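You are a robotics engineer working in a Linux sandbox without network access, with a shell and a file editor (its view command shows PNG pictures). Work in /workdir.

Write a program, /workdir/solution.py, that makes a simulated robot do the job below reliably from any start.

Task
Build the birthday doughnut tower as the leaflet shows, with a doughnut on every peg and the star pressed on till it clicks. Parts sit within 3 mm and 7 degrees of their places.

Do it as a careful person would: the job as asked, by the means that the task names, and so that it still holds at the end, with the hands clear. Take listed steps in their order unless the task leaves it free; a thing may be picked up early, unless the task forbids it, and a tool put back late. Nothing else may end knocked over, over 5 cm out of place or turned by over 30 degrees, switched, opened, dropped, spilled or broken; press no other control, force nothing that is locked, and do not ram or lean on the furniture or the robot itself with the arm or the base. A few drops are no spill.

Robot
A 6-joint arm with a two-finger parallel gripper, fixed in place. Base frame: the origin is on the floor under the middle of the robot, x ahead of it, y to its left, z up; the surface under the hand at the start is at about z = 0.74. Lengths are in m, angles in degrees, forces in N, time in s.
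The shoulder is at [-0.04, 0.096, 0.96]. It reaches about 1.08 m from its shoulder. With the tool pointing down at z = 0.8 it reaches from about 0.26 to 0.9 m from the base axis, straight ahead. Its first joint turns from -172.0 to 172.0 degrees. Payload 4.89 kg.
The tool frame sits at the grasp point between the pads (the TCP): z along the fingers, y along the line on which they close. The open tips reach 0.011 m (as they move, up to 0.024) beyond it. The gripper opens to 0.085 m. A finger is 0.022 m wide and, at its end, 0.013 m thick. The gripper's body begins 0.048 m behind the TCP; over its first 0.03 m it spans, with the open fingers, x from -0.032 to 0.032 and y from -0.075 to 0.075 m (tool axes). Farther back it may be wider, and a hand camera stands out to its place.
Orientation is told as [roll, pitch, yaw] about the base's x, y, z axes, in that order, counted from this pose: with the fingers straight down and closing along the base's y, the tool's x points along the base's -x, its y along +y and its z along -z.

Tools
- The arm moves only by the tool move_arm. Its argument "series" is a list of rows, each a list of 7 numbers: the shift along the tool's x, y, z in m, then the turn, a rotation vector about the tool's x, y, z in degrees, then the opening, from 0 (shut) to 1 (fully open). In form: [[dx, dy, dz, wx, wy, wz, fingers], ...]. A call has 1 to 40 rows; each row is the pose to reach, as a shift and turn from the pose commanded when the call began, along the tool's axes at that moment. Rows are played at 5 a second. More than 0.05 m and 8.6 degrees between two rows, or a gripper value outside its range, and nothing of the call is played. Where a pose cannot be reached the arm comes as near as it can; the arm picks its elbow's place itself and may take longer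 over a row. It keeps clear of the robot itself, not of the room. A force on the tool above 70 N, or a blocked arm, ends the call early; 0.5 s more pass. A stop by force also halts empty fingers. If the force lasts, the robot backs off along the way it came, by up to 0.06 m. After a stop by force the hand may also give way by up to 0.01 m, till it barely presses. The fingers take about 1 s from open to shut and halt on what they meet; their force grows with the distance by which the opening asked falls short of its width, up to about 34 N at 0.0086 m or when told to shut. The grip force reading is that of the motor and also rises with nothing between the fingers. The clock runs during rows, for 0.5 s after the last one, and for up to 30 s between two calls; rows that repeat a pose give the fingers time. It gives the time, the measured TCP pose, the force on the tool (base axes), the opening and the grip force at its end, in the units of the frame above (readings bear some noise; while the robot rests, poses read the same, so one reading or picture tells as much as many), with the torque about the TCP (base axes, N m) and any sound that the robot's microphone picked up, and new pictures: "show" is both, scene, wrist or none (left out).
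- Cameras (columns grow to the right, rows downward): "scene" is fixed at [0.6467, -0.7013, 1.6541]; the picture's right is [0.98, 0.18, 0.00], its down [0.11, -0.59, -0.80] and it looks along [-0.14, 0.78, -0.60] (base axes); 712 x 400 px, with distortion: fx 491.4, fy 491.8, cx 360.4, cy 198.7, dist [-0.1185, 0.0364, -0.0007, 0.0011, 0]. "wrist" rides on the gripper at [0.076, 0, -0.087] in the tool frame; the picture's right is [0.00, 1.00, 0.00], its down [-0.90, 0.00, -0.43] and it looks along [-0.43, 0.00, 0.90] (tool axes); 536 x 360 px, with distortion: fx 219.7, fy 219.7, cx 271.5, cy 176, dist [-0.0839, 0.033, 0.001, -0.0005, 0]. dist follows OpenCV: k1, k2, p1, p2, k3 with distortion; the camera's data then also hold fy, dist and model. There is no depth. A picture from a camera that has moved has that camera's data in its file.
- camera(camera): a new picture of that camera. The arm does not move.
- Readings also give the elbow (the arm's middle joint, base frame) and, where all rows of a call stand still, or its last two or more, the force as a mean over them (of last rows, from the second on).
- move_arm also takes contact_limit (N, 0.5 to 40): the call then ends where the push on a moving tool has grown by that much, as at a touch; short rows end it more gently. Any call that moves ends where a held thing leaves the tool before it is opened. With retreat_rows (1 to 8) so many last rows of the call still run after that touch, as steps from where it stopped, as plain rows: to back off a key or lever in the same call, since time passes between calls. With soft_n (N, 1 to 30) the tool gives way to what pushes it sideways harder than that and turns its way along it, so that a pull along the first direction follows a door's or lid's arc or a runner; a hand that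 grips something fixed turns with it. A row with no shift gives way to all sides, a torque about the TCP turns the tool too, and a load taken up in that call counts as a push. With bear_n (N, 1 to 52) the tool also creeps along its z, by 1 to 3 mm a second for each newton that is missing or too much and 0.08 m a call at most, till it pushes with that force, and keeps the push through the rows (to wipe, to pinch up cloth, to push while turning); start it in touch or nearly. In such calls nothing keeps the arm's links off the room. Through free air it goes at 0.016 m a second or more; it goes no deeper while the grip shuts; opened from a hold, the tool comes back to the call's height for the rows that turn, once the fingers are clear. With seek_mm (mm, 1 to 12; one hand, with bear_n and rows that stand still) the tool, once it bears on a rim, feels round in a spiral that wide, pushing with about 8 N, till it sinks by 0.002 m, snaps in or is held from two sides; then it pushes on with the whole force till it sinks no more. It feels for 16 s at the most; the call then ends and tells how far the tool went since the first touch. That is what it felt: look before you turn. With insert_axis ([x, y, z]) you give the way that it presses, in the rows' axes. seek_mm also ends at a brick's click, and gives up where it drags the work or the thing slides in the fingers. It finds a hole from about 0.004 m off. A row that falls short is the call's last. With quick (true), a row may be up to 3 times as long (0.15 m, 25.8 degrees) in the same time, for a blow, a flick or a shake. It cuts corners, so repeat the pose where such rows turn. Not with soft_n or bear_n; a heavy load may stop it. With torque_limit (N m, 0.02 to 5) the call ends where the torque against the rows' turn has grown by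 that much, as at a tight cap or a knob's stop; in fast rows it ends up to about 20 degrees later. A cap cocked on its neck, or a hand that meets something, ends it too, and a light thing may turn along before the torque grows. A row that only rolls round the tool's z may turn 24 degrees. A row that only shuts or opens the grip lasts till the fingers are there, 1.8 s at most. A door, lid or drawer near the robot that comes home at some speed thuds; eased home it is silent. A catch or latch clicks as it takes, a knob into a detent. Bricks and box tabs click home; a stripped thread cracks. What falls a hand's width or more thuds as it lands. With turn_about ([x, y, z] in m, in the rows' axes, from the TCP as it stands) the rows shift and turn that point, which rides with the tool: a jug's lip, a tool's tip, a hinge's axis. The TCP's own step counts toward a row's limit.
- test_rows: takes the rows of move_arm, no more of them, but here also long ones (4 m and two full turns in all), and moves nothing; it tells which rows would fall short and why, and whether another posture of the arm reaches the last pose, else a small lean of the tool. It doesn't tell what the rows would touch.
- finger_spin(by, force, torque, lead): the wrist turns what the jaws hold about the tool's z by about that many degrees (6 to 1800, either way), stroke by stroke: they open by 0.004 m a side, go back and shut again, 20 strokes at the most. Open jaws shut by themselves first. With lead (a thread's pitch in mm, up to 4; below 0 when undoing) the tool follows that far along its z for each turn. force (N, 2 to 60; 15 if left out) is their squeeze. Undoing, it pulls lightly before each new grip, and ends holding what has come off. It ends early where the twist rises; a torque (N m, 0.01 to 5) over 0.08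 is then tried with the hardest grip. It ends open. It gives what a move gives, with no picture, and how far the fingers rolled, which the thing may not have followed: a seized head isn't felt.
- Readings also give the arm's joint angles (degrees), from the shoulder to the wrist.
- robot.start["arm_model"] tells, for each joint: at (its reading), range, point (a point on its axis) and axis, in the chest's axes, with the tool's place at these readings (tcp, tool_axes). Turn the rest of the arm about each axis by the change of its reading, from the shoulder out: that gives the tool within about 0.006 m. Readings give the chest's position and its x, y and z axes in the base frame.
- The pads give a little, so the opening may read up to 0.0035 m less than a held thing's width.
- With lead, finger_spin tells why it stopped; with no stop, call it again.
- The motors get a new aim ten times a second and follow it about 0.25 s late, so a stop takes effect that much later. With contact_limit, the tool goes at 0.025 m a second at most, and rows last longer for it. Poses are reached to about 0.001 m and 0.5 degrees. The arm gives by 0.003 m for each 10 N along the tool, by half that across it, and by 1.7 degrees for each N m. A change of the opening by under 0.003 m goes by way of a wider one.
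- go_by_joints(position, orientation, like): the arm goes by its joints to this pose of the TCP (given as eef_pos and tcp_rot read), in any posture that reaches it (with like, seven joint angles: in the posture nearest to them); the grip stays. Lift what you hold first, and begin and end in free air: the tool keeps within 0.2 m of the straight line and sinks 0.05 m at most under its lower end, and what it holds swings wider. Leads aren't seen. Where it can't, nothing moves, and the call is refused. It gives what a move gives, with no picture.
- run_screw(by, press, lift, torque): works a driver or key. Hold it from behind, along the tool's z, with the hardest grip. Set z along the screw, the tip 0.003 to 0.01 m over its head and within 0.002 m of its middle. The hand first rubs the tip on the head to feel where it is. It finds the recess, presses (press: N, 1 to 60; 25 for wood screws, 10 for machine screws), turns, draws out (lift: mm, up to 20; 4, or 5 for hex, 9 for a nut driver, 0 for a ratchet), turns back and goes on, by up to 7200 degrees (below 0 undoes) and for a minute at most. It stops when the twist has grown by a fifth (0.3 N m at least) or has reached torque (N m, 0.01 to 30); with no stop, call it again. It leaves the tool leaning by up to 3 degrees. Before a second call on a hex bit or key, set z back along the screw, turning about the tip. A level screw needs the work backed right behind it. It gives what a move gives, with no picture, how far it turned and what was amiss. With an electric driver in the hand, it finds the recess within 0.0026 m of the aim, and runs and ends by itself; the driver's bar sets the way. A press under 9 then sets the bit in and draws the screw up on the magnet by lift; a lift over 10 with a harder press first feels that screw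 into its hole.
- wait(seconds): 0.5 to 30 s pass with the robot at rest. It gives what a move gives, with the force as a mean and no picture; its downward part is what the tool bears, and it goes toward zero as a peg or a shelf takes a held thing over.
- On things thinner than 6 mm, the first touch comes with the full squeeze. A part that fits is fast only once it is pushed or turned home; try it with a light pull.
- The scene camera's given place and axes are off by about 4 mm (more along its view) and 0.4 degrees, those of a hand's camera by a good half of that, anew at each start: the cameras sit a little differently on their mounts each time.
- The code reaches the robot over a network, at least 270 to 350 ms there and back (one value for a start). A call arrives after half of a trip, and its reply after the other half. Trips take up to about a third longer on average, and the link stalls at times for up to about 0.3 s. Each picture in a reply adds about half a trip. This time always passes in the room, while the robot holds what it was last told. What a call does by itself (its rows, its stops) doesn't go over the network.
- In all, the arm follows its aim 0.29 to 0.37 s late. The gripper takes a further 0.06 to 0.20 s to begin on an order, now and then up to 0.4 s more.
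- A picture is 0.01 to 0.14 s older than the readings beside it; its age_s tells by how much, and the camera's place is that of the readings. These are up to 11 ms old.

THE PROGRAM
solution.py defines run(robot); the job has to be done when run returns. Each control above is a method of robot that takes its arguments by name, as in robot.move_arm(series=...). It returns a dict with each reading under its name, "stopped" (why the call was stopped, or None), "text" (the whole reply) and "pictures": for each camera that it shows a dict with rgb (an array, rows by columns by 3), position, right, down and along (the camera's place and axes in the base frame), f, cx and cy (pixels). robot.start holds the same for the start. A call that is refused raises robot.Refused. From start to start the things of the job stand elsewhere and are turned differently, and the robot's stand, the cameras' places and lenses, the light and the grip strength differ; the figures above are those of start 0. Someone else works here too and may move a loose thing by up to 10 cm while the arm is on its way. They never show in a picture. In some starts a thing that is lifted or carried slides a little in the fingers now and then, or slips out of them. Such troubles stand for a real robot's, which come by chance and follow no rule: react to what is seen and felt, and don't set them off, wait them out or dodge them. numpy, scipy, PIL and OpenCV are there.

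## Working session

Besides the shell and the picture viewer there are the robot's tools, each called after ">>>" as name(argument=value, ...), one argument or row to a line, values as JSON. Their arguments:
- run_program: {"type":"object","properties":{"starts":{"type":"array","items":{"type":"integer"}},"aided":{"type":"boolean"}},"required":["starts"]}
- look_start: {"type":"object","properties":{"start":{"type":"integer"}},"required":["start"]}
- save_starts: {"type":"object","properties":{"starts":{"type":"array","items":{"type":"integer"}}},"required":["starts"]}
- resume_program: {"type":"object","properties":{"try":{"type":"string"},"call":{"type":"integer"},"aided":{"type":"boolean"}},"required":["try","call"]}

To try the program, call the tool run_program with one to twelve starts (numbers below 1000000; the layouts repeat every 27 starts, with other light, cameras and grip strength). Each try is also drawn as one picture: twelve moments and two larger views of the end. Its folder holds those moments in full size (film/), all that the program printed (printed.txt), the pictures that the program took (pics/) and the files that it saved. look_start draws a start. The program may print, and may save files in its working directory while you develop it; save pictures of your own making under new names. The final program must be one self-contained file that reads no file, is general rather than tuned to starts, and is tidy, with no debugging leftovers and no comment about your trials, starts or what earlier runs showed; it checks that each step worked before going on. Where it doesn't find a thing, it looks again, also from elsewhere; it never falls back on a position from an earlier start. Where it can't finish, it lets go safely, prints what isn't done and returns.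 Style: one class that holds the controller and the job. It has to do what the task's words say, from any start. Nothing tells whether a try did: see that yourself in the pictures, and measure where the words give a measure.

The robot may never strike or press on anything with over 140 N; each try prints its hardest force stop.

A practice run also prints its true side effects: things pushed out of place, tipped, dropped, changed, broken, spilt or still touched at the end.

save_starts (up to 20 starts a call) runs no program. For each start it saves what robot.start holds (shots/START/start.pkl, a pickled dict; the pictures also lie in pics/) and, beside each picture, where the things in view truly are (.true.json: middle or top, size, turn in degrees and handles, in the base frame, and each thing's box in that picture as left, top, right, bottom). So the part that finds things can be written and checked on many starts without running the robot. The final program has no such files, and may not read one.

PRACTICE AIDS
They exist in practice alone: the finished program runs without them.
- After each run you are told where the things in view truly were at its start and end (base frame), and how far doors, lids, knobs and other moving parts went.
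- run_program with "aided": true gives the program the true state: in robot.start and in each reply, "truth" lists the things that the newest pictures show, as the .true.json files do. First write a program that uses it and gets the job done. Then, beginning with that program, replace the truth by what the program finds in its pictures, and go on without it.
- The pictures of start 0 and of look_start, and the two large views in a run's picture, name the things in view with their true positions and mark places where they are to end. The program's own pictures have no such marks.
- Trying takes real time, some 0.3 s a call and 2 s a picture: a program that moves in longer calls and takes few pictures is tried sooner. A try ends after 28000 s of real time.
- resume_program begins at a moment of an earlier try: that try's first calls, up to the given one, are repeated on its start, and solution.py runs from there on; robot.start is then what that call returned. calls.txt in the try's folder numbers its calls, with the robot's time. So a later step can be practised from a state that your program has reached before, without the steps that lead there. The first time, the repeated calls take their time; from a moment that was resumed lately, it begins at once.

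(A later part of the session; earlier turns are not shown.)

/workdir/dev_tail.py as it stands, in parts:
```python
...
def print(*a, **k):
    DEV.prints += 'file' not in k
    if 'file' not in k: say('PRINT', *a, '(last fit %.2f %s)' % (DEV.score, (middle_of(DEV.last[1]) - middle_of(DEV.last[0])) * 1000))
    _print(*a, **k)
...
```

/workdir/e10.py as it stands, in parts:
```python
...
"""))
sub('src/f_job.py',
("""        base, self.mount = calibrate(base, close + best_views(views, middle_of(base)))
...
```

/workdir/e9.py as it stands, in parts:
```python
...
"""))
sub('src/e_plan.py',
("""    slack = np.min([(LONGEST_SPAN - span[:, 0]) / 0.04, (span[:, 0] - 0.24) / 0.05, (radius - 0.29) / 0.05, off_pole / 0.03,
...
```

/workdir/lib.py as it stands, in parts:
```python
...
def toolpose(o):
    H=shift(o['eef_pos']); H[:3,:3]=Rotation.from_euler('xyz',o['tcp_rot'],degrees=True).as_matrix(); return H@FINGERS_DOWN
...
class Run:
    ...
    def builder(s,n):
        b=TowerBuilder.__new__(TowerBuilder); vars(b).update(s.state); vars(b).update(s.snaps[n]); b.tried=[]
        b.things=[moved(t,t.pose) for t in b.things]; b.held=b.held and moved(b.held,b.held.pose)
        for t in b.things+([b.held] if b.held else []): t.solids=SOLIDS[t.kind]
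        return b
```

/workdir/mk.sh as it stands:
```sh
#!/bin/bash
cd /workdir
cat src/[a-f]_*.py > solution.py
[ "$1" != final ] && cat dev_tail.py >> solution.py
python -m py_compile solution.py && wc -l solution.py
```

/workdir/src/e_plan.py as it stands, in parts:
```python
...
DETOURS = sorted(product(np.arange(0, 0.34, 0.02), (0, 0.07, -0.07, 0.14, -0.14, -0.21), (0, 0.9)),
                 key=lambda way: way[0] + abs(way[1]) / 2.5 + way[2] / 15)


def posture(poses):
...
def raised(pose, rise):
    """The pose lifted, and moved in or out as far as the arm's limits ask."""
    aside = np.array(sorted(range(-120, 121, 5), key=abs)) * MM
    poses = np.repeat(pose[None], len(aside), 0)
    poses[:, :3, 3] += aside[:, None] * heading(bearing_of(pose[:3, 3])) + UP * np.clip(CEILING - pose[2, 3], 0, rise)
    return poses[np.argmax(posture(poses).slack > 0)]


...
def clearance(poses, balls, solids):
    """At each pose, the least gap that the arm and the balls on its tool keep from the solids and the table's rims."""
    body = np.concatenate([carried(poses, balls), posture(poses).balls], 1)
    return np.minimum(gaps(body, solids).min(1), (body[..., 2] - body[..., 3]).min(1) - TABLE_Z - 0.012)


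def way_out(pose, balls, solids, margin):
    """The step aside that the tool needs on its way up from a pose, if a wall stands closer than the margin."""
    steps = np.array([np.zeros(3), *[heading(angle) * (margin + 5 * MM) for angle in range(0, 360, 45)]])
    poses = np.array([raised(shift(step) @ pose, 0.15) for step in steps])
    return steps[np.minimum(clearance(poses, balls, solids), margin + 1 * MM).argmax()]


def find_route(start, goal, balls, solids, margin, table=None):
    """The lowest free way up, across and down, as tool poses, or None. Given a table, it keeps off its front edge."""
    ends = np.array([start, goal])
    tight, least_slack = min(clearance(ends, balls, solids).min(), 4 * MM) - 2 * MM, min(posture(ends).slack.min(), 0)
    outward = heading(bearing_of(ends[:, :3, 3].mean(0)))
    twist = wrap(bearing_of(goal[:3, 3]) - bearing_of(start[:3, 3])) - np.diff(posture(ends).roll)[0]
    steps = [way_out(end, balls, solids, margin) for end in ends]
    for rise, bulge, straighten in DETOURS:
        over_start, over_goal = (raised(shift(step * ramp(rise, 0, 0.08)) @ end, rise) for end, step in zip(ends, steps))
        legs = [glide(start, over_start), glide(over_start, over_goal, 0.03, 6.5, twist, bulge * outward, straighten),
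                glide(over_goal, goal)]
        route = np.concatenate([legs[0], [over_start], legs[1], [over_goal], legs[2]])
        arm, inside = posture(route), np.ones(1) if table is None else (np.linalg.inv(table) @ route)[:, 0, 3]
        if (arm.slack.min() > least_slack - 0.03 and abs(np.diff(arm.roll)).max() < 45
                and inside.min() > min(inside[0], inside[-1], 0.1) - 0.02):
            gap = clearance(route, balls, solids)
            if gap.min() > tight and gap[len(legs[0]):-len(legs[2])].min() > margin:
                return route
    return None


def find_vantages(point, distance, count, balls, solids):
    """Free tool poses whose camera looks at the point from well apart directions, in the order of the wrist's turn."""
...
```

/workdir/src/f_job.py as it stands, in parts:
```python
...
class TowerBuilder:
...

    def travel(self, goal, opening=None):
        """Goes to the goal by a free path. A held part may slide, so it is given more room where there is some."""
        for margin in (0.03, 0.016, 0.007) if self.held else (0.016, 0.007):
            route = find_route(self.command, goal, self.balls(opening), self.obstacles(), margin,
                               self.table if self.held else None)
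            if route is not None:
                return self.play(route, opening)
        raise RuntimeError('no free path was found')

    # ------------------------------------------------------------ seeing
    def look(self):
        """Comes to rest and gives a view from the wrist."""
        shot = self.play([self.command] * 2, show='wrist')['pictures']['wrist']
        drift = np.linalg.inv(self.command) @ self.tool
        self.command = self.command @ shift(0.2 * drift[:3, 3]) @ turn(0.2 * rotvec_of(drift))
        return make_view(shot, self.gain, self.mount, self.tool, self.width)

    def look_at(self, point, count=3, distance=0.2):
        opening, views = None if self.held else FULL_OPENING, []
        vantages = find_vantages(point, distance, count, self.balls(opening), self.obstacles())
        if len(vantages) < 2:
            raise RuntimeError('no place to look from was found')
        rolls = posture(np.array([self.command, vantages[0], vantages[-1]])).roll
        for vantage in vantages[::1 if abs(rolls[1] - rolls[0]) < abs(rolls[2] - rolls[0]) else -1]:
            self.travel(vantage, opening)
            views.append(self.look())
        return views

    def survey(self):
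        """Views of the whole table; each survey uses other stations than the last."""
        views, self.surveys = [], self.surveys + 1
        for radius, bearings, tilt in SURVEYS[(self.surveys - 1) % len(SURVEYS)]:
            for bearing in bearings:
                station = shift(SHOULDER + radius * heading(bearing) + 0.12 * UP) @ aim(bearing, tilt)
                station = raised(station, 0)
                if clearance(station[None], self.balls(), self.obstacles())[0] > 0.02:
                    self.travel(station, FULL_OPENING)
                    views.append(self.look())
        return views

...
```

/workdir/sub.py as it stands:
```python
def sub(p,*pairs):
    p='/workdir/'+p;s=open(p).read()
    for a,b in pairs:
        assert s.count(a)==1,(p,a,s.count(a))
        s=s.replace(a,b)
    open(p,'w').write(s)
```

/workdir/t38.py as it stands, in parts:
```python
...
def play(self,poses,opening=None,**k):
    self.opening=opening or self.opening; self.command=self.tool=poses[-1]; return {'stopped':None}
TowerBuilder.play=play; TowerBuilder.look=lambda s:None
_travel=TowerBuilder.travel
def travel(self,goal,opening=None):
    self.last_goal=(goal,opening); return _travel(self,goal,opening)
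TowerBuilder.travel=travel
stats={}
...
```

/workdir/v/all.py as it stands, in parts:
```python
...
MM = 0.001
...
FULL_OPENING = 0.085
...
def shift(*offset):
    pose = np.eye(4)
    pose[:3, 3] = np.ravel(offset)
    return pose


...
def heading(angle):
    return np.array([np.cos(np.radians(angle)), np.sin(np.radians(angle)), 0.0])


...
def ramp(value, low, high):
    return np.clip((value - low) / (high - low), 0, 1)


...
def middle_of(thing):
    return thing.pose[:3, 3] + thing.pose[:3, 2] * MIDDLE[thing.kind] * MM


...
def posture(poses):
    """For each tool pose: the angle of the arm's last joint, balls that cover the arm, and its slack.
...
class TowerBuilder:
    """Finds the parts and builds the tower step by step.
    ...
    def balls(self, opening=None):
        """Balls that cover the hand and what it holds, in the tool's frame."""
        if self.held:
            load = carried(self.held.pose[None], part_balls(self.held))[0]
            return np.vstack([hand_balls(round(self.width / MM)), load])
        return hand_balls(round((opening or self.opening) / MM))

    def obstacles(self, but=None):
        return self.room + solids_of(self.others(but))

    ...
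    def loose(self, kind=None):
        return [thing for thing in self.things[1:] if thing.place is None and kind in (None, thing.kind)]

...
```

```bash
cd /workdir && python - <<'E'
from sub import sub
sub('src/e_plan.py',
('''def way_out(pose, balls, solids, margin):
    """The step aside that the tool needs on its way up from a pose, if a wall stands closer than the margin."""
    steps = np.array([np.zeros(3), *[heading(angle) * (margin + 5 * MM) for angle in range(0, 360, 45)]])
    poses = np.array([raised(shift(step) @ pose, 0.15) for step in steps])
    return steps[np.minimum(clearance(poses, balls, solids), margin + 1 * MM).argmax()]
''','''def drift_from(pose, balls, solids, margin):
    """The least shift per rise by which the tool, going up from a pose, gains the margin from what stands beside it."""
    rises = np.array([0.04, 0.08, 0.12, 0.16])
    poses = np.array([raised(shift(drift * rise) @ pose, rise) for drift in DRIFTS for rise in rises])
    spare = clearance(poses, balls, solids).reshape(len(DRIFTS), -1) - margin * rises / 0.15
    return DRIFTS[spare.min(1).clip(max=0).argmax()]
'''),
('''    steps = [way_out(end, balls, solids, margin) for end in ends]
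''','''    drifts = [drift_from(end, balls, solids, margin) for end in ends]
'''),
('''(raised(shift(step * ramp(rise, 0, 0.08)) @ end, rise) for end, step in zip(ends, steps))''',
 '''(raised(shift(drift * rise) @ end, rise) for end, drift in zip(ends, drifts))'''),
('''                 key=lambda way: way[0] + abs(way[1]) / 2.5 + way[2] / 15)
''','''                 key=lambda way: way[0] + abs(way[1]) / 2.5 + way[2] / 15)
DRIFTS = [np.zeros(3), *[heading(angle) * slope for slope in (0.15, 0.4) for angle in range(0, 360, 45)]]
'''))
E
cat > t40.py <<'E'
from lib import *
for f in sys.argv[1:]:
    st,(goal,op)=pickle.load(open(f,'rb')); b=TowerBuilder.__new__(TowerBuilder); vars(b).update(st)
    B=b.balls(op); O=b.obstacles()
    for m in (.016,.007):
        t=time.time(); r=find_route(b.command,goal,B,O,m); print(f,m,None if r is None else (len(r),r[:,2,3].max(),clearance(r,B,O).min()),drift_from(goal,B,O,m),time.time()-t)
r=Run('017_start36')
b=r.builder(142); b.command=toolpose(r.log[147]); b.opening=r.log[147]['width']
t=min(b.loose('chocolate'),key=lambda t:np.linalg.norm(middle_of(t)-[.18,.785,.75]))
B=b.balls(FULL_OPENING); O=b.obstacles()
V=find_vantages(middle_of(t),.2,3,B,O)
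for s in (b.command,toolpose(r.log[148])):
  for v in V:
    for m in (.016,.007):
        t0=time.time(); q=find_route(s,v,B,O,m); print(m,None if q is None else (len(q),q[:,2,3].max(),clearance(q,B,O).min()),drift_from(s,B,O,m),time.time()-t0)
E
python t40.py v/fail*
```

```text
v/fail_2_1.pkl 0.016 (48, np.float64(1.0518605498766522), np.float64(0.00739064488830584)) [-0.11  0.11  0.  ] 2.0923404693603516
v/fail_2_1.pkl 0.007 (44, np.float64(1.0318605498766522), np.float64(0.006487341819908239)) [0.   0.15 0.  ] 1.3085057735443115
v/fail_2_2.pkl 0.016 (51, np.float64(1.1250889674686544), np.float64(0.003585438040647185)) [0.  0.4 0. ] 2.460486888885498
v/fail_2_2.pkl 0.007 (48, np.float64(1.1050889674686544), np.float64(0.002384476367138408)) [-0.11  0.11  0.  ] 1.7219314575195312
0.016 (35, np.float64(0.9722999999999999), np.float64(0.005786537014507329)) [0.15 0.   0.  ] 0.8911542892456055
0.007 (23, np.float64(0.8923), np.float64(0.005786537014507329)) [0.15 0.   0.  ] 0.30158066749572754
0.016 (34, np.float64(0.9722999999999999), np.float64(0.005786537014507329)) [0.15 0.   0.  ] 1.132861852645874
0.007 (22, np.float64(0.8923), np.float64(0.005786537014507329)) [0.15 0.   0.  ] 0.3747570514678955
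0.016 (23, np.float64(0.9722999999999999), np.float64(0.005786537014507329)) [0.15 0.   0.  ] 0.8840718269348145
0.007 (11, np.float64(0.8923), np.float64(0.005786537014507329)) [0.15 0.   0.  ] 0.4078710079193115
0.016 (35, np.float64(1.0213999999999999), np.float64(0.006276041514507289)) [0.15 0.   0.  ] 0.919811487197876
0.007 (23, np.float64(0.9414), np.float64(0.006276041514507289)) [0.15 0.   0.  ] 0.317760705947876
0.016 (34, np.float64(1.0213999999999999), np.float64(0.006276041514507289)) [0.15 0.   0.  ] 1.101172685623169
0.007 (22, np.float64(0.9414), np.float64(0.006276041514507289)) [0.15 0.   0.  ] 0.36464810371398926
0.016 (23, np.float64(1.0213999999999999), np.float64(0.006276041514507289)) [0.15 0.   0.  ] 0.7596969604492188
0.007 (11, np.float64(0.9414), np.float64(0.006276041514507289)) [0.15 0.   0.  ] 0.313190221786499
```

```bash
cd /workdir && python - <<'E'
from sub import sub
sub('src/f_job.py',
('''    def travel(self, goal, opening=None):
        """Goes to the goal by a free path. A held part may slide, so it is given more room where there is some."""
        for margin in (0.03, 0.016, 0.007) if self.held else (0.016, 0.007):
            route = find_route(self.command, goal, self.balls(opening), self.obstacles(), margin,
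                               self.table if self.held else None)
            if route is not None:
                return self.play(route, opening)
        raise RuntimeError('no free path was found')
''','''    def reach(self, goal, opening=None):
        """Goes to the goal if a path is free, and tells whether it did. A held part may slide, and gets more room."""
        for margin in (0.03, 0.016, 0.007) if self.held else (0.016, 0.007):
            route = find_route(self.command, goal, self.balls(opening), self.obstacles(), margin,
                               self.table if self.held else None)
            if route is not None:
                self.play(route, opening)
                return True
        return False

    def travel(self, goal, opening=None):
        if not self.reach(goal, opening):
            raise RuntimeError('no free path was found')
'''),
('''        opening, views = None if self.held else FULL_OPENING, []
        vantages = find_vantages(point, distance, count, self.balls(opening), self.obstacles())
        if len(vantages) < 2:
            raise RuntimeError('no place to look from was found')
        rolls = posture(np.array([self.command, vantages[0], vantages[-1]])).roll
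        for vantage in vantages[::1 if abs(rolls[1] - rolls[0]) < abs(rolls[2] - rolls[0]) else -1]:
            self.travel(vantage, opening)
            views.append(self.look())
        return views
''','''        opening = None if self.held else FULL_OPENING
        vantages = find_vantages(point, distance, count, self.balls(opening), self.obstacles())
        rolls = posture(np.array([self.command, *vantages])).roll
        if len(vantages) and abs(rolls[-1] - rolls[0]) < abs(rolls[1] - rolls[0]):
            vantages = vantages[::-1]
        views = [self.look() for vantage in vantages if self.reach(vantage, opening)]
        if len(views) < 2:
            raise RuntimeError('no place to look from was found')
        return views
'''),
('''                if clearance(station[None], self.balls(), self.obstacles())[0] > 0.02:
                    self.travel(station, FULL_OPENING)
                    views.append(self.look())
''','''                free = clearance(station[None], self.balls(), self.obstacles())[0] > 0.02
                if free and self.reach(station, FULL_OPENING):
                    views.append(self.look())
'''))
sub('t38.py',('''_travel=TowerBuilder.travel
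def travel(self,goal,opening=None):
    self.last_goal=(goal,opening); return _travel(self,goal,opening)
TowerBuilder.travel=travel''','''_travel=TowerBuilder.reach
def travel(self,goal,opening=None):
    self.last_goal=(goal,opening); ok=_travel(self,goal,opening)
    if not ok: print('unreached',flush=True)
    return ok
TowerBuilder.reach=travel'''))
E
grep -n "\.reach\b" src/*.py; rm v/fail*; export OMP_NUM_THREADS=1; (python t38.py 3 500 > v/mc1.txt 2>&1 & python t38.py 2 500 > v/mc2.txt 2>&1; wait); cat v/mc1.txt v/mc2.txt
```

```text
src/d_scene.py:99:              for seed in seeds('base', views, make_chart(chart.centre, chart.reach, 3 * MM), 0)[:3]]
src/f_job.py:117:        if not self.reach(goal, opening):
src/f_job.py:135:        views = [self.look() for vantage in vantages if self.reach(vantage, opening)]
src/f_job.py:148:                if free and self.reach(station, FULL_OPENING):
src/f_job.py:182:        self.take_stock(views, self.chart.centre, self.chart.reach)
src/f_job.py:247:            self.take_stock(views, self.chart.centre, self.chart.reach)
plan NONE 015_start51 209 chocolate [583. 946. 760.] reach 1.08 gap leaflet 50 wall 50 things 50
{'look': [0, 177], 'plan': [1, 177], 'standoff': [0, 176], 'back': [0, 176], 'carry': [0, 176]}
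{'look': [0, 203], 'plan': [0, 203], 'standoff': [0, 203], 'back': [0, 203], 'carry': [0, 203]}
```

```bash
cd /workdir && awk 'length>120{print FILENAME": "FNR}' src/*.py; ./mk.sh
```

```text
1719 solution.py
```

>>> run_program(
  starts=[63,90,117,37,39,43,46,47,49,50,53,56],
  aided=true,
)

```text
start 63: the program ran to its end; ended at 1406 s after 483 calls; force stops 0; side effects: none; picture: runs/018_start63/film.png
truly, at the start (base frame, m): round tower base middle [0.544, 0.342, 0.758], turned -134.0 degrees; long pillar middle [0.762, 0.154, 0.792], turned 158.0 degrees; middle plate middle [0.944, 0.229, 0.762], turned -59.0 degrees; short pillar middle [0.628, 0.112, 0.761], turned -152.0 degrees; top plate middle [0.815, 0.062, 0.788], turned -120.0 degrees; chocolate doughnut middle [0.267, 0.566, 0.755], turned -172.0 degrees; chocolate doughnut middle [0.57, 0.843, 0.751], turned -77.0 degrees; chocolate doughnut middle [0.45, 0.93, 0.751], turned 132.0 degrees; chocolate doughnut middle [0.697, 0.461, 0.751], turned 116.0 degrees; chocolate doughnut middle [0.13, 0.68, 0.751], turned 176.0 degrees; chocolate doughnut middle [0.18, 0.786, 0.751], turned 21.0 degrees; chocolate doughnut middle [0.407, 0.589, 0.755], turned 164.0 degrees; chocolate doughnut middle [0.29, 0.9, 0.751], turned 43.0 degrees; pink doughnut middle [0.214, 0.619, 0.755], turned 135.0 degrees; pink doughnut middle [0.368, 0.45, 0.755], turned -31.0 degrees; pink doughnut middle [0.341, 0.717, 0.755], turned 38.0 degrees
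truly, at the end (base frame, m): round tower base middle [0.544, 0.342, 0.758], turned -134.0 degrees; middle plate middle [0.544, 0.342, 0.821], turned -45.0 degrees; short pillar middle [0.544, 0.341, 0.851], turned -133.0 degrees; top plate middle [0.544, 0.34, 0.899], turned -133.0 degrees; chocolate doughnut middle [0.51, 0.257, 0.767], turned 112.0 degrees; chocolate doughnut middle [0.461, 0.306, 0.767], turned 175.0 degrees; chocolate doughnut middle [0.625, 0.378, 0.767], turned 6.0 degrees; chocolate doughnut middle [0.58, 0.259, 0.767], turned 106.0 degrees; chocolate doughnut middle [0.46, 0.374, 0.767], turned 131.0 degrees; chocolate doughnut middle [0.626, 0.309, 0.767], turned -59.0 degrees; chocolate doughnut middle [0.575, 0.425, 0.767], turned 137.0 degrees; chocolate doughnut middle [0.507, 0.423, 0.767], turned -26.0 degrees; pink doughnut middle [0.596, 0.342, 0.825], turned 82.0 degrees; pink doughnut middle [0.49, 0.341, 0.825], turned -79.0 degrees; pink doughnut middle [0.543, 0.394, 0.825], turned 61.0 degrees; pink doughnut middle [0.544, 0.288, 0.825], turned -167.0 degrees
Setback: the fingers met something on the way to the chocolate.
The tower is built, and the star has clicked.

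start 90: the program ran to its end; ended at 1588 s after 540 calls; force stops 0; side effects: none; picture: runs/018_start90/film.png
truly, at the start (base frame, m): round tower base middle [0.544, 0.342, 0.758], turned -134.0 degrees; long pillar middle [0.762, 0.154, 0.792], turned 158.0 degrees; middle plate middle [0.944, 0.229, 0.762], turned -59.0 degrees; short pillar middle [0.628, 0.112, 0.761], turned -152.0 degrees; top plate middle [0.815, 0.062, 0.788], turned -120.0 degrees; chocolate doughnut middle [0.267, 0.566, 0.755], turned -172.0 degrees; chocolate doughnut middle [0.57, 0.843, 0.751], turned -77.0 degrees; chocolate doughnut middle [0.45, 0.93, 0.751], turned 132.0 degrees; chocolate doughnut middle [0.697, 0.461, 0.751], turned 116.0 degrees; chocolate doughnut middle [0.13, 0.68, 0.751], turned 176.0 degrees; chocolate doughnut middle [0.18, 0.786, 0.751], turned 21.0 degrees; chocolate doughnut middle [0.407, 0.589, 0.755], turned 164.0 degrees; chocolate doughnut middle [0.29, 0.9, 0.751], turned 43.0 degrees; pink doughnut middle [0.214, 0.619, 0.755], turned 135.0 degrees; pink doughnut middle [0.368, 0.45, 0.755], turned -31.0 degrees; pink doughnut middle [0.341, 0.717, 0.755], turned 38.0 degrees
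truly, at the end (base frame, m): round tower base middle [0.544, 0.342, 0.758], turned -134.0 degrees; middle plate middle [0.544, 0.341, 0.821], turned -44.0 degrees; short pillar middle [0.545, 0.341, 0.851], turned -133.0 degrees; top plate middle [0.545, 0.34, 0.899], turned -42.0 degrees; chocolate doughnut middle [0.511, 0.257, 0.767], turned 116.0 degrees; chocolate doughnut middle [0.461, 0.304, 0.767], turned 170.0 degrees; chocolate doughnut middle [0.625, 0.378, 0.767], turned 13.0 degrees; chocolate doughnut middle [0.58, 0.259, 0.767], turned 94.0 degrees; chocolate doughnut middle [0.576, 0.424, 0.767], turned 128.0 degrees; chocolate doughnut middle [0.627, 0.308, 0.767], turned -59.0 degrees; chocolate doughnut middle [0.46, 0.374, 0.767], turned 137.0 degrees; chocolate doughnut middle [0.507, 0.424, 0.767], turned -29.0 degrees; pink doughnut middle [0.597, 0.341, 0.825], turned 89.0 degrees; pink doughnut middle [0.491, 0.34, 0.825], turned -78.0 degrees; pink doughnut middle [0.543, 0.394, 0.825], turned 65.0 degrees; pink doughnut middle [0.545, 0.288, 0.825], turned -167.0 degrees
Setback: the top plate slipped out of the fingers.
The tower is built, and the star has clicked.

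start 117: the program ran to its end; ended at 1502 s after 515 calls; force stops 0; side effects: none; picture: runs/018_start117/film.png
truly, at the start (base frame, m): round tower base middle [0.544, 0.342, 0.758], turned -134.0 degrees; long pillar middle [0.762, 0.154, 0.792], turned 158.0 degrees; middle plate middle [0.944, 0.229, 0.762], turned -59.0 degrees; short pillar middle [0.628, 0.112, 0.761], turned -152.0 degrees; top plate middle [0.815, 0.062, 0.788], turned -120.0 degrees; chocolate doughnut middle [0.267, 0.566, 0.755], turned -172.0 degrees; chocolate doughnut middle [0.57, 0.843, 0.751], turned -77.0 degrees; chocolate doughnut middle [0.45, 0.93, 0.751], turned 132.0 degrees; chocolate doughnut middle [0.697, 0.461, 0.751], turned 116.0 degrees; chocolate doughnut middle [0.13, 0.68, 0.751], turned 176.0 degrees; chocolate doughnut middle [0.18, 0.786, 0.751], turned 21.0 degrees; chocolate doughnut middle [0.407, 0.589, 0.755], turned 164.0 degrees; chocolate doughnut middle [0.29, 0.9, 0.751], turned 43.0 degrees; pink doughnut middle [0.214, 0.619, 0.755], turned 135.0 degrees; pink doughnut middle [0.368, 0.45, 0.755], turned -31.0 degrees; pink doughnut middle [0.341, 0.717, 0.755], turned 38.0 degrees
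truly, at the end (base frame, m): round tower base middle [0.544, 0.342, 0.758], turned -134.0 degrees; middle plate middle [0.544, 0.341, 0.821], turned -44.0 degrees; short pillar middle [0.544, 0.341, 0.851], turned -133.0 degrees; top plate middle [0.543, 0.341, 0.899], turned -132.0 degrees; chocolate doughnut middle [0.509, 0.257, 0.767], turned 115.0 degrees; chocolate doughnut middle [0.461, 0.305, 0.767], turned 177.0 degrees; chocolate doughnut middle [0.625, 0.378, 0.767], turned 2.0 degrees; chocolate doughnut middle [0.579, 0.259, 0.767], turned 95.0 degrees; chocolate doughnut middle [0.46, 0.374, 0.767], turned 132.0 degrees; chocolate doughnut middle [0.626, 0.309, 0.767], turned -53.0 degrees; chocolate doughnut middle [0.575, 0.425, 0.767], turned 141.0 degrees; chocolate doughnut middle [0.507, 0.424, 0.767], turned -28.0 degrees; pink doughnut middle [0.596, 0.342, 0.825], turned 90.0 degrees; pink doughnut middle [0.491, 0.341, 0.825], turned 4.0 degrees; pink doughnut middle [0.542, 0.394, 0.825], turned 66.0 degrees; pink doughnut middle [0.543, 0.29, 0.825], turned -169.0 degrees
Setback: the short pillar would not go into its place.
The tower is built, and the star has clicked.

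start 37: the program ran to its end; ended at 1401 s after 495 calls; force stops 0; side effects: none; picture: runs/018_start37/film.png
truly, at the start (base frame, m): round tower base middle [0.474, 0.417, 0.758], turned -45.0 degrees; long pillar middle [0.487, 0.178, 0.783], turned 118.0 degrees; middle plate middle [0.815, 0.267, 0.762], turned -51.0 degrees; short pillar middle [0.816, 0.092, 0.761], turned -1.0 degrees; top plate middle [0.589, 0.221, 0.788], turned -17.0 degrees; chocolate doughnut middle [0.161, 0.602, 0.755], turned -172.0 degrees; chocolate doughnut middle [0.265, 0.602, 0.755], turned 93.0 degrees; chocolate doughnut middle [0.213, 0.759, 0.755], turned -161.0 degrees; chocolate doughnut middle [0.602, 0.553, 0.751], turned 125.0 degrees; chocolate doughnut middle [0.265, 0.497, 0.755], turned -66.0 degrees; chocolate doughnut middle [0.265, 0.811, 0.755], turned 51.0 degrees; chocolate doughnut middle [0.062, 0.736, 0.751], turned 55.0 degrees; chocolate doughnut middle [0.164, 0.846, 0.751], turned -34.0 degrees; pink doughnut middle [0.108, 0.654, 0.755], turned 135.0 degrees; pink doughnut middle [0.317, 0.549, 0.755], turned 146.0 degrees; pink doughnut middle [0.364, 0.94, 0.751], turned -90.0 degrees
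truly, at the end (base frame, m): round tower base middle [0.474, 0.417, 0.758], turned -45.0 degrees; middle plate middle [0.474, 0.417, 0.821], turned -46.0 degrees; short pillar middle [0.475, 0.417, 0.851], turned 44.0 degrees; top plate middle [0.475, 0.417, 0.899], turned 45.0 degrees; chocolate doughnut middle [0.44, 0.333, 0.767], turned 129.0 degrees; chocolate doughnut middle [0.44, 0.5, 0.767], turned 50.0 degrees; chocolate doughnut middle [0.508, 0.333, 0.767], turned 160.0 degrees; chocolate doughnut middle [0.507, 0.499, 0.767], turned 115.0 degrees; chocolate doughnut middle [0.556, 0.382, 0.767], turned -127.0 degrees; chocolate doughnut middle [0.391, 0.381, 0.767], turned 140.0 degrees; chocolate doughnut middle [0.39, 0.451, 0.767], turned -10.0 degrees; chocolate doughnut middle [0.558, 0.451, 0.767], turned -27.0 degrees; pink doughnut middle [0.527, 0.416, 0.825], turned 91.0 degrees; pink doughnut middle [0.421, 0.417, 0.825], turned 65.0 degrees; pink doughnut middle [0.473, 0.364, 0.825], turned -73.0 degrees; pink doughnut middle [0.474, 0.47, 0.825], turned -40.0 degrees
The tower is built, and the star has clicked.

start 39: the program ran to its end; ended at 1579 s after 539 calls; force stops 0; side effects: none; picture: runs/018_start39/film.png
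truly, at the start (base frame, m): round tower base middle [0.536, 0.35, 0.758], turned -46.0 degrees; long pillar middle [0.613, 0.531, 0.783], turned -81.0 degrees; middle plate middle [0.848, 0.192, 0.762], turned 57.0 degrees; short pillar middle [0.657, 0.505, 0.761], turned -41.0 degrees; top plate middle [0.707, 0.035, 0.788], turned 64.0 degrees; chocolate doughnut middle [0.231, 0.531, 0.755], turned -172.0 degrees; chocolate doughnut middle [0.336, 0.531, 0.755], turned 93.0 degrees; chocolate doughnut middle [0.106, 0.64, 0.751], turned -20.0 degrees; chocolate doughnut middle [0.493, 0.583, 0.755], turned -150.0 degrees; chocolate doughnut middle [0.336, 0.426, 0.755], turned -66.0 degrees; chocolate doughnut middle [0.305, 0.724, 0.755], turned 138.0 degrees; chocolate doughnut middle [0.46, 0.775, 0.751], turned 78.0 degrees; chocolate doughnut middle [0.254, 0.809, 0.751], turned 55.0 degrees; pink doughnut middle [0.174, 0.729, 0.751], turned 0.0 degrees; pink doughnut middle [0.388, 0.479, 0.755], turned 146.0 degrees; pink doughnut middle [0.336, 0.636, 0.755], turned -108.0 degrees
truly, at the end (base frame, m): round tower base middle [0.497, 0.295, 0.758], turned -46.0 degrees; middle plate middle [0.498, 0.295, 0.821], turned 44.0 degrees; short pillar middle [0.498, 0.295, 0.851], turned -45.0 degrees; top plate middle [0.498, 0.295, 0.899], turned 135.0 degrees; chocolate doughnut middle [0.461, 0.212, 0.767], turned 111.0 degrees; chocolate doughnut middle [0.414, 0.331, 0.767], turned 25.0 degrees; chocolate doughnut middle [0.529, 0.211, 0.767], turned -94.0 degrees; chocolate doughnut middle [0.579, 0.259, 0.767], turned 150.0 degrees; chocolate doughnut middle [0.534, 0.377, 0.767], turned -129.0 degrees; chocolate doughnut middle [0.464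, 0.378, 0.767], turned 103.0 degrees; chocolate doughnut middle [0.581, 0.329, 0.767], turned -21.0 degrees; chocolate doughnut middle [0.413, 0.263, 0.767], turned -54.0 degrees; pink doughnut middle [0.5, 0.347, 0.825], turned 8.0 degrees; pink doughnut middle [0.445, 0.295, 0.825], turned -173.0 degrees; pink doughnut middle [0.55, 0.294, 0.825], turned -149.0 degrees; pink doughnut middle [0.498, 0.241, 0.825], turned -168.0 degrees
Setback: the base and its pegs were not made out.
Setback: the pink is not where it was.
Setback: the white is not where it was.
The tower is built, and the star has clicked.

start 43: the program ran to its end; ended at 1515 s after 518 calls; force stops 0; side effects: none; picture: runs/018_start43/film.png
truly, at the start (base frame, m): round tower base middle [0.5, 0.315, 0.758], turned -46.0 degrees; long pillar middle [0.617, 0.426, 0.783], turned -73.0 degrees; middle plate middle [0.789, 0.095, 0.762], turned -141.0 degrees; short pillar middle [0.673, 0.052, 0.77], turned -133.0 degrees; top plate middle [0.748, -0.06, 0.779], turned -174.0 degrees; chocolate doughnut middle [0.176, 0.496, 0.755], turned -172.0 degrees; chocolate doughnut middle [0.281, 0.496, 0.755], turned 93.0 degrees; chocolate doughnut middle [0.403, 0.873, 0.751], turned -90.0 degrees; chocolate doughnut middle [0.497, 0.644, 0.751], turned -135.0 degrees; chocolate doughnut middle [0.281, 0.391, 0.755], turned -66.0 degrees; chocolate doughnut middle [0.266, 0.679, 0.755], turned 42.0 degrees; chocolate doughnut middle [0.176, 0.6, 0.755], turned -13.0 degrees; chocolate doughnut middle [0.341, 0.607, 0.755], turned 105.0 degrees; pink doughnut middle [0.124, 0.548, 0.755], turned 135.0 degrees; pink doughnut middle [0.354, 0.443, 0.755], turned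 128.0 degrees; pink doughnut middle [0.102, 0.631, 0.751], turned 37.0 degrees
truly, at the end (base frame, m): round tower base middle [0.5, 0.315, 0.758], turned -46.0 degrees; middle plate middle [0.501, 0.316, 0.821], turned -139.0 degrees; top plate middle [0.501, 0.315, 0.899], turned -139.0 degrees; chocolate doughnut middle [0.535, 0.398, 0.767], turned 121.0 degrees; chocolate doughnut middle [0.416, 0.352, 0.767], turned 93.0 degrees; chocolate doughnut middle [0.583, 0.349, 0.767], turned 140.0 degrees; chocolate doughnut middle [0.415, 0.283, 0.767], turned 162.0 degrees; chocolate doughnut middle [0.464, 0.234, 0.767], turned -139.0 degrees; chocolate doughnut middle [0.466, 0.399, 0.767], turned -16.0 degrees; chocolate doughnut middle [0.532, 0.232, 0.767], turned -107.0 degrees; chocolate doughnut middle [0.582, 0.279, 0.767], turned 75.0 degrees; pink doughnut middle [0.552, 0.313, 0.825], turned 90.0 degrees; pink doughnut middle [0.448, 0.318, 0.825], turned 107.0 degrees; pink doughnut middle [0.503, 0.368, 0.825], turned 0.0 degrees; pink doughnut middle [0.498, 0.262, 0.825], turned 180.0 degrees; white doughnut middle [0.5, 0.315, 0.889], turned -152.0 degrees
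Setback: the fingers did not get the chocolate.
The tower is built, and the star has clicked.

start 46: the program ran to its end; ended at 1482 s after 513 calls; force stops 0; side effects: none; picture: runs/018_start46/film.png
truly, at the start (base frame, m): round tower base middle [0.442, 0.402, 0.758], turned -45.0 degrees; long pillar middle [0.613, 0.139, 0.792], turned 114.0 degrees; middle plate middle [0.746, 0.283, 0.762], turned -48.0 degrees; short pillar middle [0.772, 0.103, 0.752], turned 161.0 degrees; top plate middle [0.664, 0.069, 0.788], turned -52.0 degrees; chocolate doughnut middle [0.161, 0.602, 0.755], turned -172.0 degrees; chocolate doughnut middle [0.392, 0.602, 0.755], turned -137.0 degrees; chocolate doughnut middle [0.213, 0.759, 0.755], turned -161.0 degrees; chocolate doughnut middle [0.464, 0.826, 0.751], turned 13.0 degrees; chocolate doughnut middle [0.265, 0.497, 0.755], turned -66.0 degrees; chocolate doughnut middle [0.293, 0.795, 0.755], turned 144.0 degrees; chocolate doughnut middle [0.095, 0.818, 0.751], turned -75.0 degrees; chocolate doughnut middle [0.317, 0.654, 0.755], turned -55.0 degrees; pink doughnut middle [0.108, 0.654, 0.755], turned 135.0 degrees; pink doughnut middle [0.633, 0.488, 0.751], turned -127.0 degrees; pink doughnut middle [0.227, 0.976, 0.751], turned -35.0 degrees
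truly, at the end (base frame, m): round tower base middle [0.442, 0.402, 0.758], turned -45.0 degrees; long pillar middle [0.442, 0.402, 0.799], turned 135.0 degrees; middle plate middle [0.442, 0.402, 0.821], turned -46.0 degrees; short pillar middle [0.442, 0.403, 0.851], turned 135.0 degrees; top plate middle [0.442, 0.403, 0.899], turned 45.0 degrees; chocolate doughnut middle [0.358, 0.367, 0.767], turned 134.0 degrees; chocolate doughnut middle [0.406, 0.485, 0.767], turned -143.0 degrees; chocolate doughnut middle [0.476, 0.485, 0.767], turned 112.0 degrees; chocolate doughnut middle [0.525, 0.435, 0.767], turned 131.0 degrees; chocolate doughnut middle [0.525, 0.368, 0.767], turned -138.0 degrees; chocolate doughnut middle [0.407, 0.319, 0.767], turned 90.0 degrees; chocolate doughnut middle [0.476, 0.319, 0.767], turned -134.0 degrees; chocolate doughnut middle [0.358, 0.437, 0.767], turned -63.0 degrees; pink doughnut middle [0.443, 0.456, 0.825], turned 95.0 degrees; pink doughnut middle [0.495, 0.402, 0.825], turned -153.0 degrees; pink doughnut middle [0.442, 0.349, 0.825], turned -42.0 degrees
The tower is built, and the star has clicked.

start 47: the program ran to its end; ended at 1565 s after 519 calls; force stops 0; side effects: none; picture: runs/018_start47/film.png
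truly, at the start (base frame, m): round tower base middle [0.565, 0.364, 0.758], turned -50.0 degrees; long pillar middle [0.601, 0.137, 0.783], turned -132.0 degrees; middle plate middle [0.848, 0.261, 0.762], turned -47.0 degrees; short pillar middle [0.623, 0.119, 0.752], turned 70.0 degrees; top plate middle [0.735, 0.17, 0.788], turned -49.0 degrees; chocolate doughnut middle [0.267, 0.566, 0.755], turned -172.0 degrees; chocolate doughnut middle [0.238, 0.754, 0.751], turned 136.0 degrees; chocolate doughnut middle [0.349, 0.742, 0.755], turned -155.0 degrees; chocolate doughnut middle [0.528, 0.619, 0.755], turned -150.0 degrees; chocolate doughnut middle [0.371, 0.462, 0.755], turned -66.0 degrees; chocolate doughnut middle [0.52, 0.921, 0.751], turned -70.0 degrees; chocolate doughnut middle [0.387, 0.908, 0.751], turned 140.0 degrees; chocolate doughnut middle [0.424, 0.619, 0.755], turned -55.0 degrees; pink doughnut middle [0.156, 0.688, 0.751], turned 23.0 degrees; pink doughnut middle [0.452, 0.534, 0.755], turned 65.0 degrees; pink doughnut middle [0.476, 0.829, 0.751], turned 137.0 degrees
truly, at the end (base frame, m): round tower base middle [0.565, 0.364, 0.758], turned -50.0 degrees; middle plate middle [0.566, 0.364, 0.821], turned 40.0 degrees; short pillar middle [0.566, 0.363, 0.851], turned 43.0 degrees; top plate middle [0.565, 0.363, 0.899], turned -47.0 degrees; chocolate doughnut middle [0.645, 0.324, 0.767], turned 139.0 degrees; chocolate doughnut middle [0.605, 0.444, 0.767], turned 45.0 degrees; chocolate doughnut middle [0.536, 0.449, 0.767], turned 153.0 degrees; chocolate doughnut middle [0.592, 0.279, 0.767], turned 123.0 degrees; chocolate doughnut middle [0.484, 0.405, 0.767], turned -41.0 degrees; chocolate doughnut middle [0.65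, 0.391, 0.767], turned 127.0 degrees; chocolate doughnut middle [0.479, 0.335, 0.767], turned 166.0 degrees; chocolate doughnut middle [0.524, 0.284, 0.767], turned -87.0 degrees; pink doughnut middle [0.513, 0.369, 0.825], turned -52.0 degrees; pink doughnut middle [0.618, 0.359, 0.825], turned 112.0 degrees; pink doughnut middle [0.56, 0.311, 0.825], turned 127.0 degrees; pink doughnut middle [0.57, 0.417, 0.825], turned -174.0 degrees
Setback: the chocolate is not where it was.
Setback: the middle plate slipped out of the fingers.
Setback: the top plate slipped out of the fingers.
The tower is built, and the star has clicked.

start 49: the program ran to its end; ended at 1358 s after 485 calls; force stops 0; side effects: none; picture: runs/018_start49/film.png
truly, at the start (base frame, m): round tower base middle [0.544, 0.417, 0.758], turned -45.0 degrees; long pillar middle [0.619, 0.598, 0.783], turned -125.0 degrees; middle plate middle [0.888, 0.277, 0.762], turned -45.0 degrees; short pillar middle [0.649, 0.17, 0.77], turned 83.0 degrees; top plate middle [0.708, 0.11, 0.788], turned -97.0 degrees; chocolate doughnut middle [0.077, 0.737, 0.751], turned 105.0 degrees; chocolate doughnut middle [0.336, 0.602, 0.755], turned 93.0 degrees; chocolate doughnut middle [0.284, 0.759, 0.755], turned -161.0 degrees; chocolate doughnut middle [0.455, 0.641, 0.755], turned 127.0 degrees; chocolate doughnut middle [0.336, 0.811, 0.755], turned 51.0 degrees; chocolate doughnut middle [0.203, 0.841, 0.751], turned 155.0 degrees; chocolate doughnut middle [0.185, 0.634, 0.755], turned -104.0 degrees; pink doughnut middle [0.296, 0.944, 0.751], turned -69.0 degrees; pink doughnut middle [0.397, 0.735, 0.755], turned 69.0 degrees; pink doughnut middle [0.556, 0.835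, 0.751], turned 87.0 degrees; white doughnut middle [0.284, 0.654, 0.755], turned 40.0 degrees
truly, at the end (base frame, m): round tower base middle [0.545, 0.417, 0.758], turned -45.0 degrees; middle plate middle [0.544, 0.418, 0.821], turned -45.0 degrees; short pillar middle [0.545, 0.418, 0.851], turned 135.0 degrees; top plate middle [0.545, 0.418, 0.899], turned -44.0 degrees; chocolate doughnut middle [0.509, 0.334, 0.767], turned 51.0 degrees; chocolate doughnut middle [0.509, 0.5, 0.767], turned 41.0 degrees; chocolate doughnut middle [0.579, 0.334, 0.767], turned -140.0 degrees; chocolate doughnut middle [0.578, 0.5, 0.767], turned 103.0 degrees; chocolate doughnut middle [0.461, 0.452, 0.767], turned -118.0 degrees; chocolate doughnut middle [0.628, 0.451, 0.767], turned 62.0 degrees; chocolate doughnut middle [0.462, 0.382, 0.767], turned -180.0 degrees; chocolate doughnut middle [0.627, 0.383, 0.767], turned -150.0 degrees; pink doughnut middle [0.545, 0.471, 0.825], turned -52.0 degrees; pink doughnut middle [0.596, 0.418, 0.825], turned 54.0 degrees; pink doughnut middle [0.49, 0.418, 0.825], turned 50.0 degrees; pink doughnut middle [0.545, 0.364, 0.825], turned 159.0 degrees
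The tower is built, and the star has clicked.

start 50: the program ran to its end; ended at 1324 s after 452 calls; force stops 0; side effects: none; picture: runs/018_start50/film.png
truly, at the start (base frame, m): round tower base middle [0.438, 0.453, 0.758], turned -45.0 degrees; long pillar middle [0.282, 0.382, 0.783], turned -95.0 degrees; middle plate middle [0.687, 0.326, 0.762], turned -45.0 degrees; short pillar middle [0.622, 0.465, 0.752], turned 74.0 degrees; top plate middle [0.73, 0.133, 0.779], turned -43.0 degrees; chocolate doughnut middle [0.139, 0.608, 0.755], turned -63.0 degrees; chocolate doughnut middle [0.339, 0.907, 0.751], turned 96.0 degrees; chocolate doughnut middle [0.177, 0.794, 0.755], turned -161.0 degrees; chocolate doughnut middle [0.387, 0.689, 0.755], turned -150.0 degrees; chocolate doughnut middle [0.23, 0.532, 0.755], turned -66.0 degrees; chocolate doughnut middle [0.266, 0.968, 0.751], turned -33.0 degrees; chocolate doughnut middle [0.125, 0.742, 0.755], turned -13.0 degrees; chocolate doughnut middle [0.282, 0.689, 0.755], turned -55.0 degrees; pink doughnut middle [0.073, 0.689, 0.755], turned 135.0 degrees; pink doughnut middle [0.282, 0.585, 0.755], turned 146.0 degrees; pink doughnut middle [0.23, 0.742, 0.755], turned -108.0 degrees
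truly, at the end (base frame, m): round tower base middle [0.438, 0.453, 0.758], turned -45.0 degrees; middle plate middle [0.438, 0.453, 0.821], turned -45.0 degrees; short pillar middle [0.438, 0.452, 0.851], turned 45.0 degrees; top plate middle [0.438, 0.452, 0.899], turned -46.0 degrees; chocolate doughnut middle [0.355, 0.487, 0.767], turned -81.0 degrees; chocolate doughnut middle [0.356, 0.417, 0.767], turned 133.0 degrees; chocolate doughnut middle [0.473, 0.369, 0.767], turned 132.0 degrees; chocolate doughnut middle [0.473, 0.535, 0.767], turned 147.0 degrees; chocolate doughnut middle [0.403, 0.536, 0.767], turned -82.0 degrees; chocolate doughnut middle [0.523, 0.486, 0.767], turned 14.0 degrees; chocolate doughnut middle [0.522, 0.417, 0.767], turned 10.0 degrees; chocolate doughnut middle [0.403, 0.368, 0.767], turned -111.0 degrees; pink doughnut middle [0.386, 0.452, 0.825], turned 100.0 degrees; pink doughnut middle [0.492, 0.453, 0.825], turned 66.0 degrees; pink doughnut middle [0.44, 0.505, 0.825], turned -86.0 degrees; pink doughnut middle [0.439, 0.399, 0.825], turned -174.0 degrees
The tower is built, and the star has clicked.

start 53: the program ran to its end; ended at 1345 s after 484 calls; force stops 0; side effects: none; picture: runs/018_start53/film.png
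truly, at the start (base frame, m): round tower base middle [0.526, 0.336, 0.758], turned -46.0 degrees; long pillar middle [0.643, 0.048, 0.792], turned -34.0 degrees; middle plate middle [0.797, 0.244, 0.762], turned -42.0 degrees; short pillar middle [0.623, 0.148, 0.77], turned -39.0 degrees; top plate middle [0.698, 0.125, 0.788], turned -23.0 degrees; chocolate doughnut middle [0.231, 0.531, 0.755], turned -172.0 degrees; chocolate doughnut middle [0.336, 0.531, 0.755], turned 93.0 degrees; chocolate doughnut middle [0.473, 0.619, 0.755], turned -51.0 degrees; chocolate doughnut middle [0.433, 0.797, 0.751], turned -172.0 degrees; chocolate doughnut middle [0.342, 0.411, 0.755], turned -135.0 degrees; chocolate doughnut middle [0.336, 0.905, 0.751], turned 64.0 degrees; chocolate doughnut middle [0.231, 0.636, 0.755], turned -13.0 degrees; chocolate doughnut middle [0.388, 0.583, 0.755], turned -55.0 degrees; pink doughnut middle [0.179, 0.583, 0.755], turned 135.0 degrees; pink doughnut middle [0.388, 0.479, 0.755], turned 146.0 degrees; pink doughnut middle [0.336, 0.636, 0.755], turned -108.0 degrees
truly, at the end (base frame, m): round tower base middle [0.526, 0.336, 0.758], turned -46.0 degrees; middle plate middle [0.526, 0.336, 0.821], turned -46.0 degrees; top plate middle [0.526, 0.336, 0.899], turned 46.0 degrees; chocolate doughnut middle [0.561, 0.418, 0.767], turned 120.0 degrees; chocolate doughnut middle [0.607, 0.3, 0.767], turned 24.0 degrees; chocolate doughnut middle [0.488, 0.254, 0.767], turned -100.0 degrees; chocolate doughnut middle [0.443, 0.373, 0.767], turned 174.0 degrees; chocolate doughnut middle [0.441, 0.304, 0.767], turned -147.0 degrees; chocolate doughnut middle [0.609, 0.369, 0.767], turned -77.0 degrees; chocolate doughnut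 middle [0.493, 0.42, 0.767], turned -52.0 degrees; chocolate doughnut middle [0.557, 0.252, 0.767], turned -143.0 degrees; pink doughnut middle [0.578, 0.336, 0.825], turned 94.0 degrees; pink doughnut middle [0.473, 0.337, 0.825], turned -171.0 degrees; pink doughnut middle [0.526, 0.39, 0.825], turned -83.0 degrees; pink doughnut middle [0.525, 0.283, 0.825], turned 28.0 degrees; white doughnut middle [0.525, 0.336, 0.889], turned -146.0 degrees
The tower is built, and the star has clicked.

start 56: the program ran to its end; ended at 1529 s after 509 calls; force stops 0; side effects: none; picture: runs/018_start56/film.png
truly, at the start (base frame, m): round tower base middle [0.58, 0.382, 0.758], turned -45.0 degrees; long pillar middle [0.738, 0.518, 0.783], turned 56.0 degrees; middle plate middle [0.838, 0.265, 0.762], turned -48.0 degrees; short pillar middle [0.604, 0.137, 0.752], turned 162.0 degrees; top plate middle [0.738, 0.073, 0.788], turned -160.0 degrees; chocolate doughnut middle [0.151, 0.733, 0.751], turned -123.0 degrees; chocolate doughnut middle [0.371, 0.566, 0.755], turned 93.0 degrees; chocolate doughnut middle [0.358, 0.711, 0.755], turned 162.0 degrees; chocolate doughnut middle [0.528, 0.619, 0.755], turned -150.0 degrees; chocolate doughnut middle [0.371, 0.462, 0.755], turned -66.0 degrees; chocolate doughnut middle [0.326, 0.879, 0.751], turned -32.0 degrees; chocolate doughnut middle [0.202, 0.798, 0.751], turned 34.0 degrees; chocolate doughnut middle [0.598, 0.798, 0.751], turned -5.0 degrees; pink doughnut middle [0.214, 0.619, 0.755], turned 135.0 degrees; pink doughnut middle [0.424, 0.514, 0.755], turned 146.0 degrees; pink doughnut middle [0.457, 0.864, 0.751], turned 150.0 degrees
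truly, at the end (base frame, m): round tower base middle [0.58, 0.382, 0.758], turned -45.0 degrees; middle plate middle [0.58, 0.382, 0.821], turned -45.0 degrees; short pillar middle [0.579, 0.382, 0.851], turned -45.0 degrees; top plate middle [0.579, 0.382, 0.899], turned -136.0 degrees; chocolate doughnut middle [0.661, 0.348, 0.767], turned -170.0 degrees; chocolate doughnut middle [0.613, 0.465, 0.767], turned 27.0 degrees; chocolate doughnut middle [0.614, 0.299, 0.767], turned 70.0 degrees; chocolate doughnut middle [0.544, 0.465, 0.767], turned 137.0 degrees; chocolate doughnut middle [0.495, 0.347, 0.767], turned -128.0 degrees; chocolate doughnut middle [0.495, 0.416, 0.767], turned -51.0 degrees; chocolate doughnut middle [0.544, 0.299, 0.767], turned -55.0 degrees; chocolate doughnut middle [0.661, 0.416, 0.767], turned -98.0 degrees; pink doughnut middle [0.632, 0.382, 0.825], turned 97.0 degrees; pink doughnut middle [0.527, 0.382, 0.825], turned -169.0 degrees; pink doughnut middle [0.579, 0.329, 0.825], turned 169.0 degrees; pink doughnut middle [0.579, 0.435, 0.825], turned -168.0 degrees
Setback: the fingers did not get the chocolate.
The tower is built, and the star has clicked.
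```

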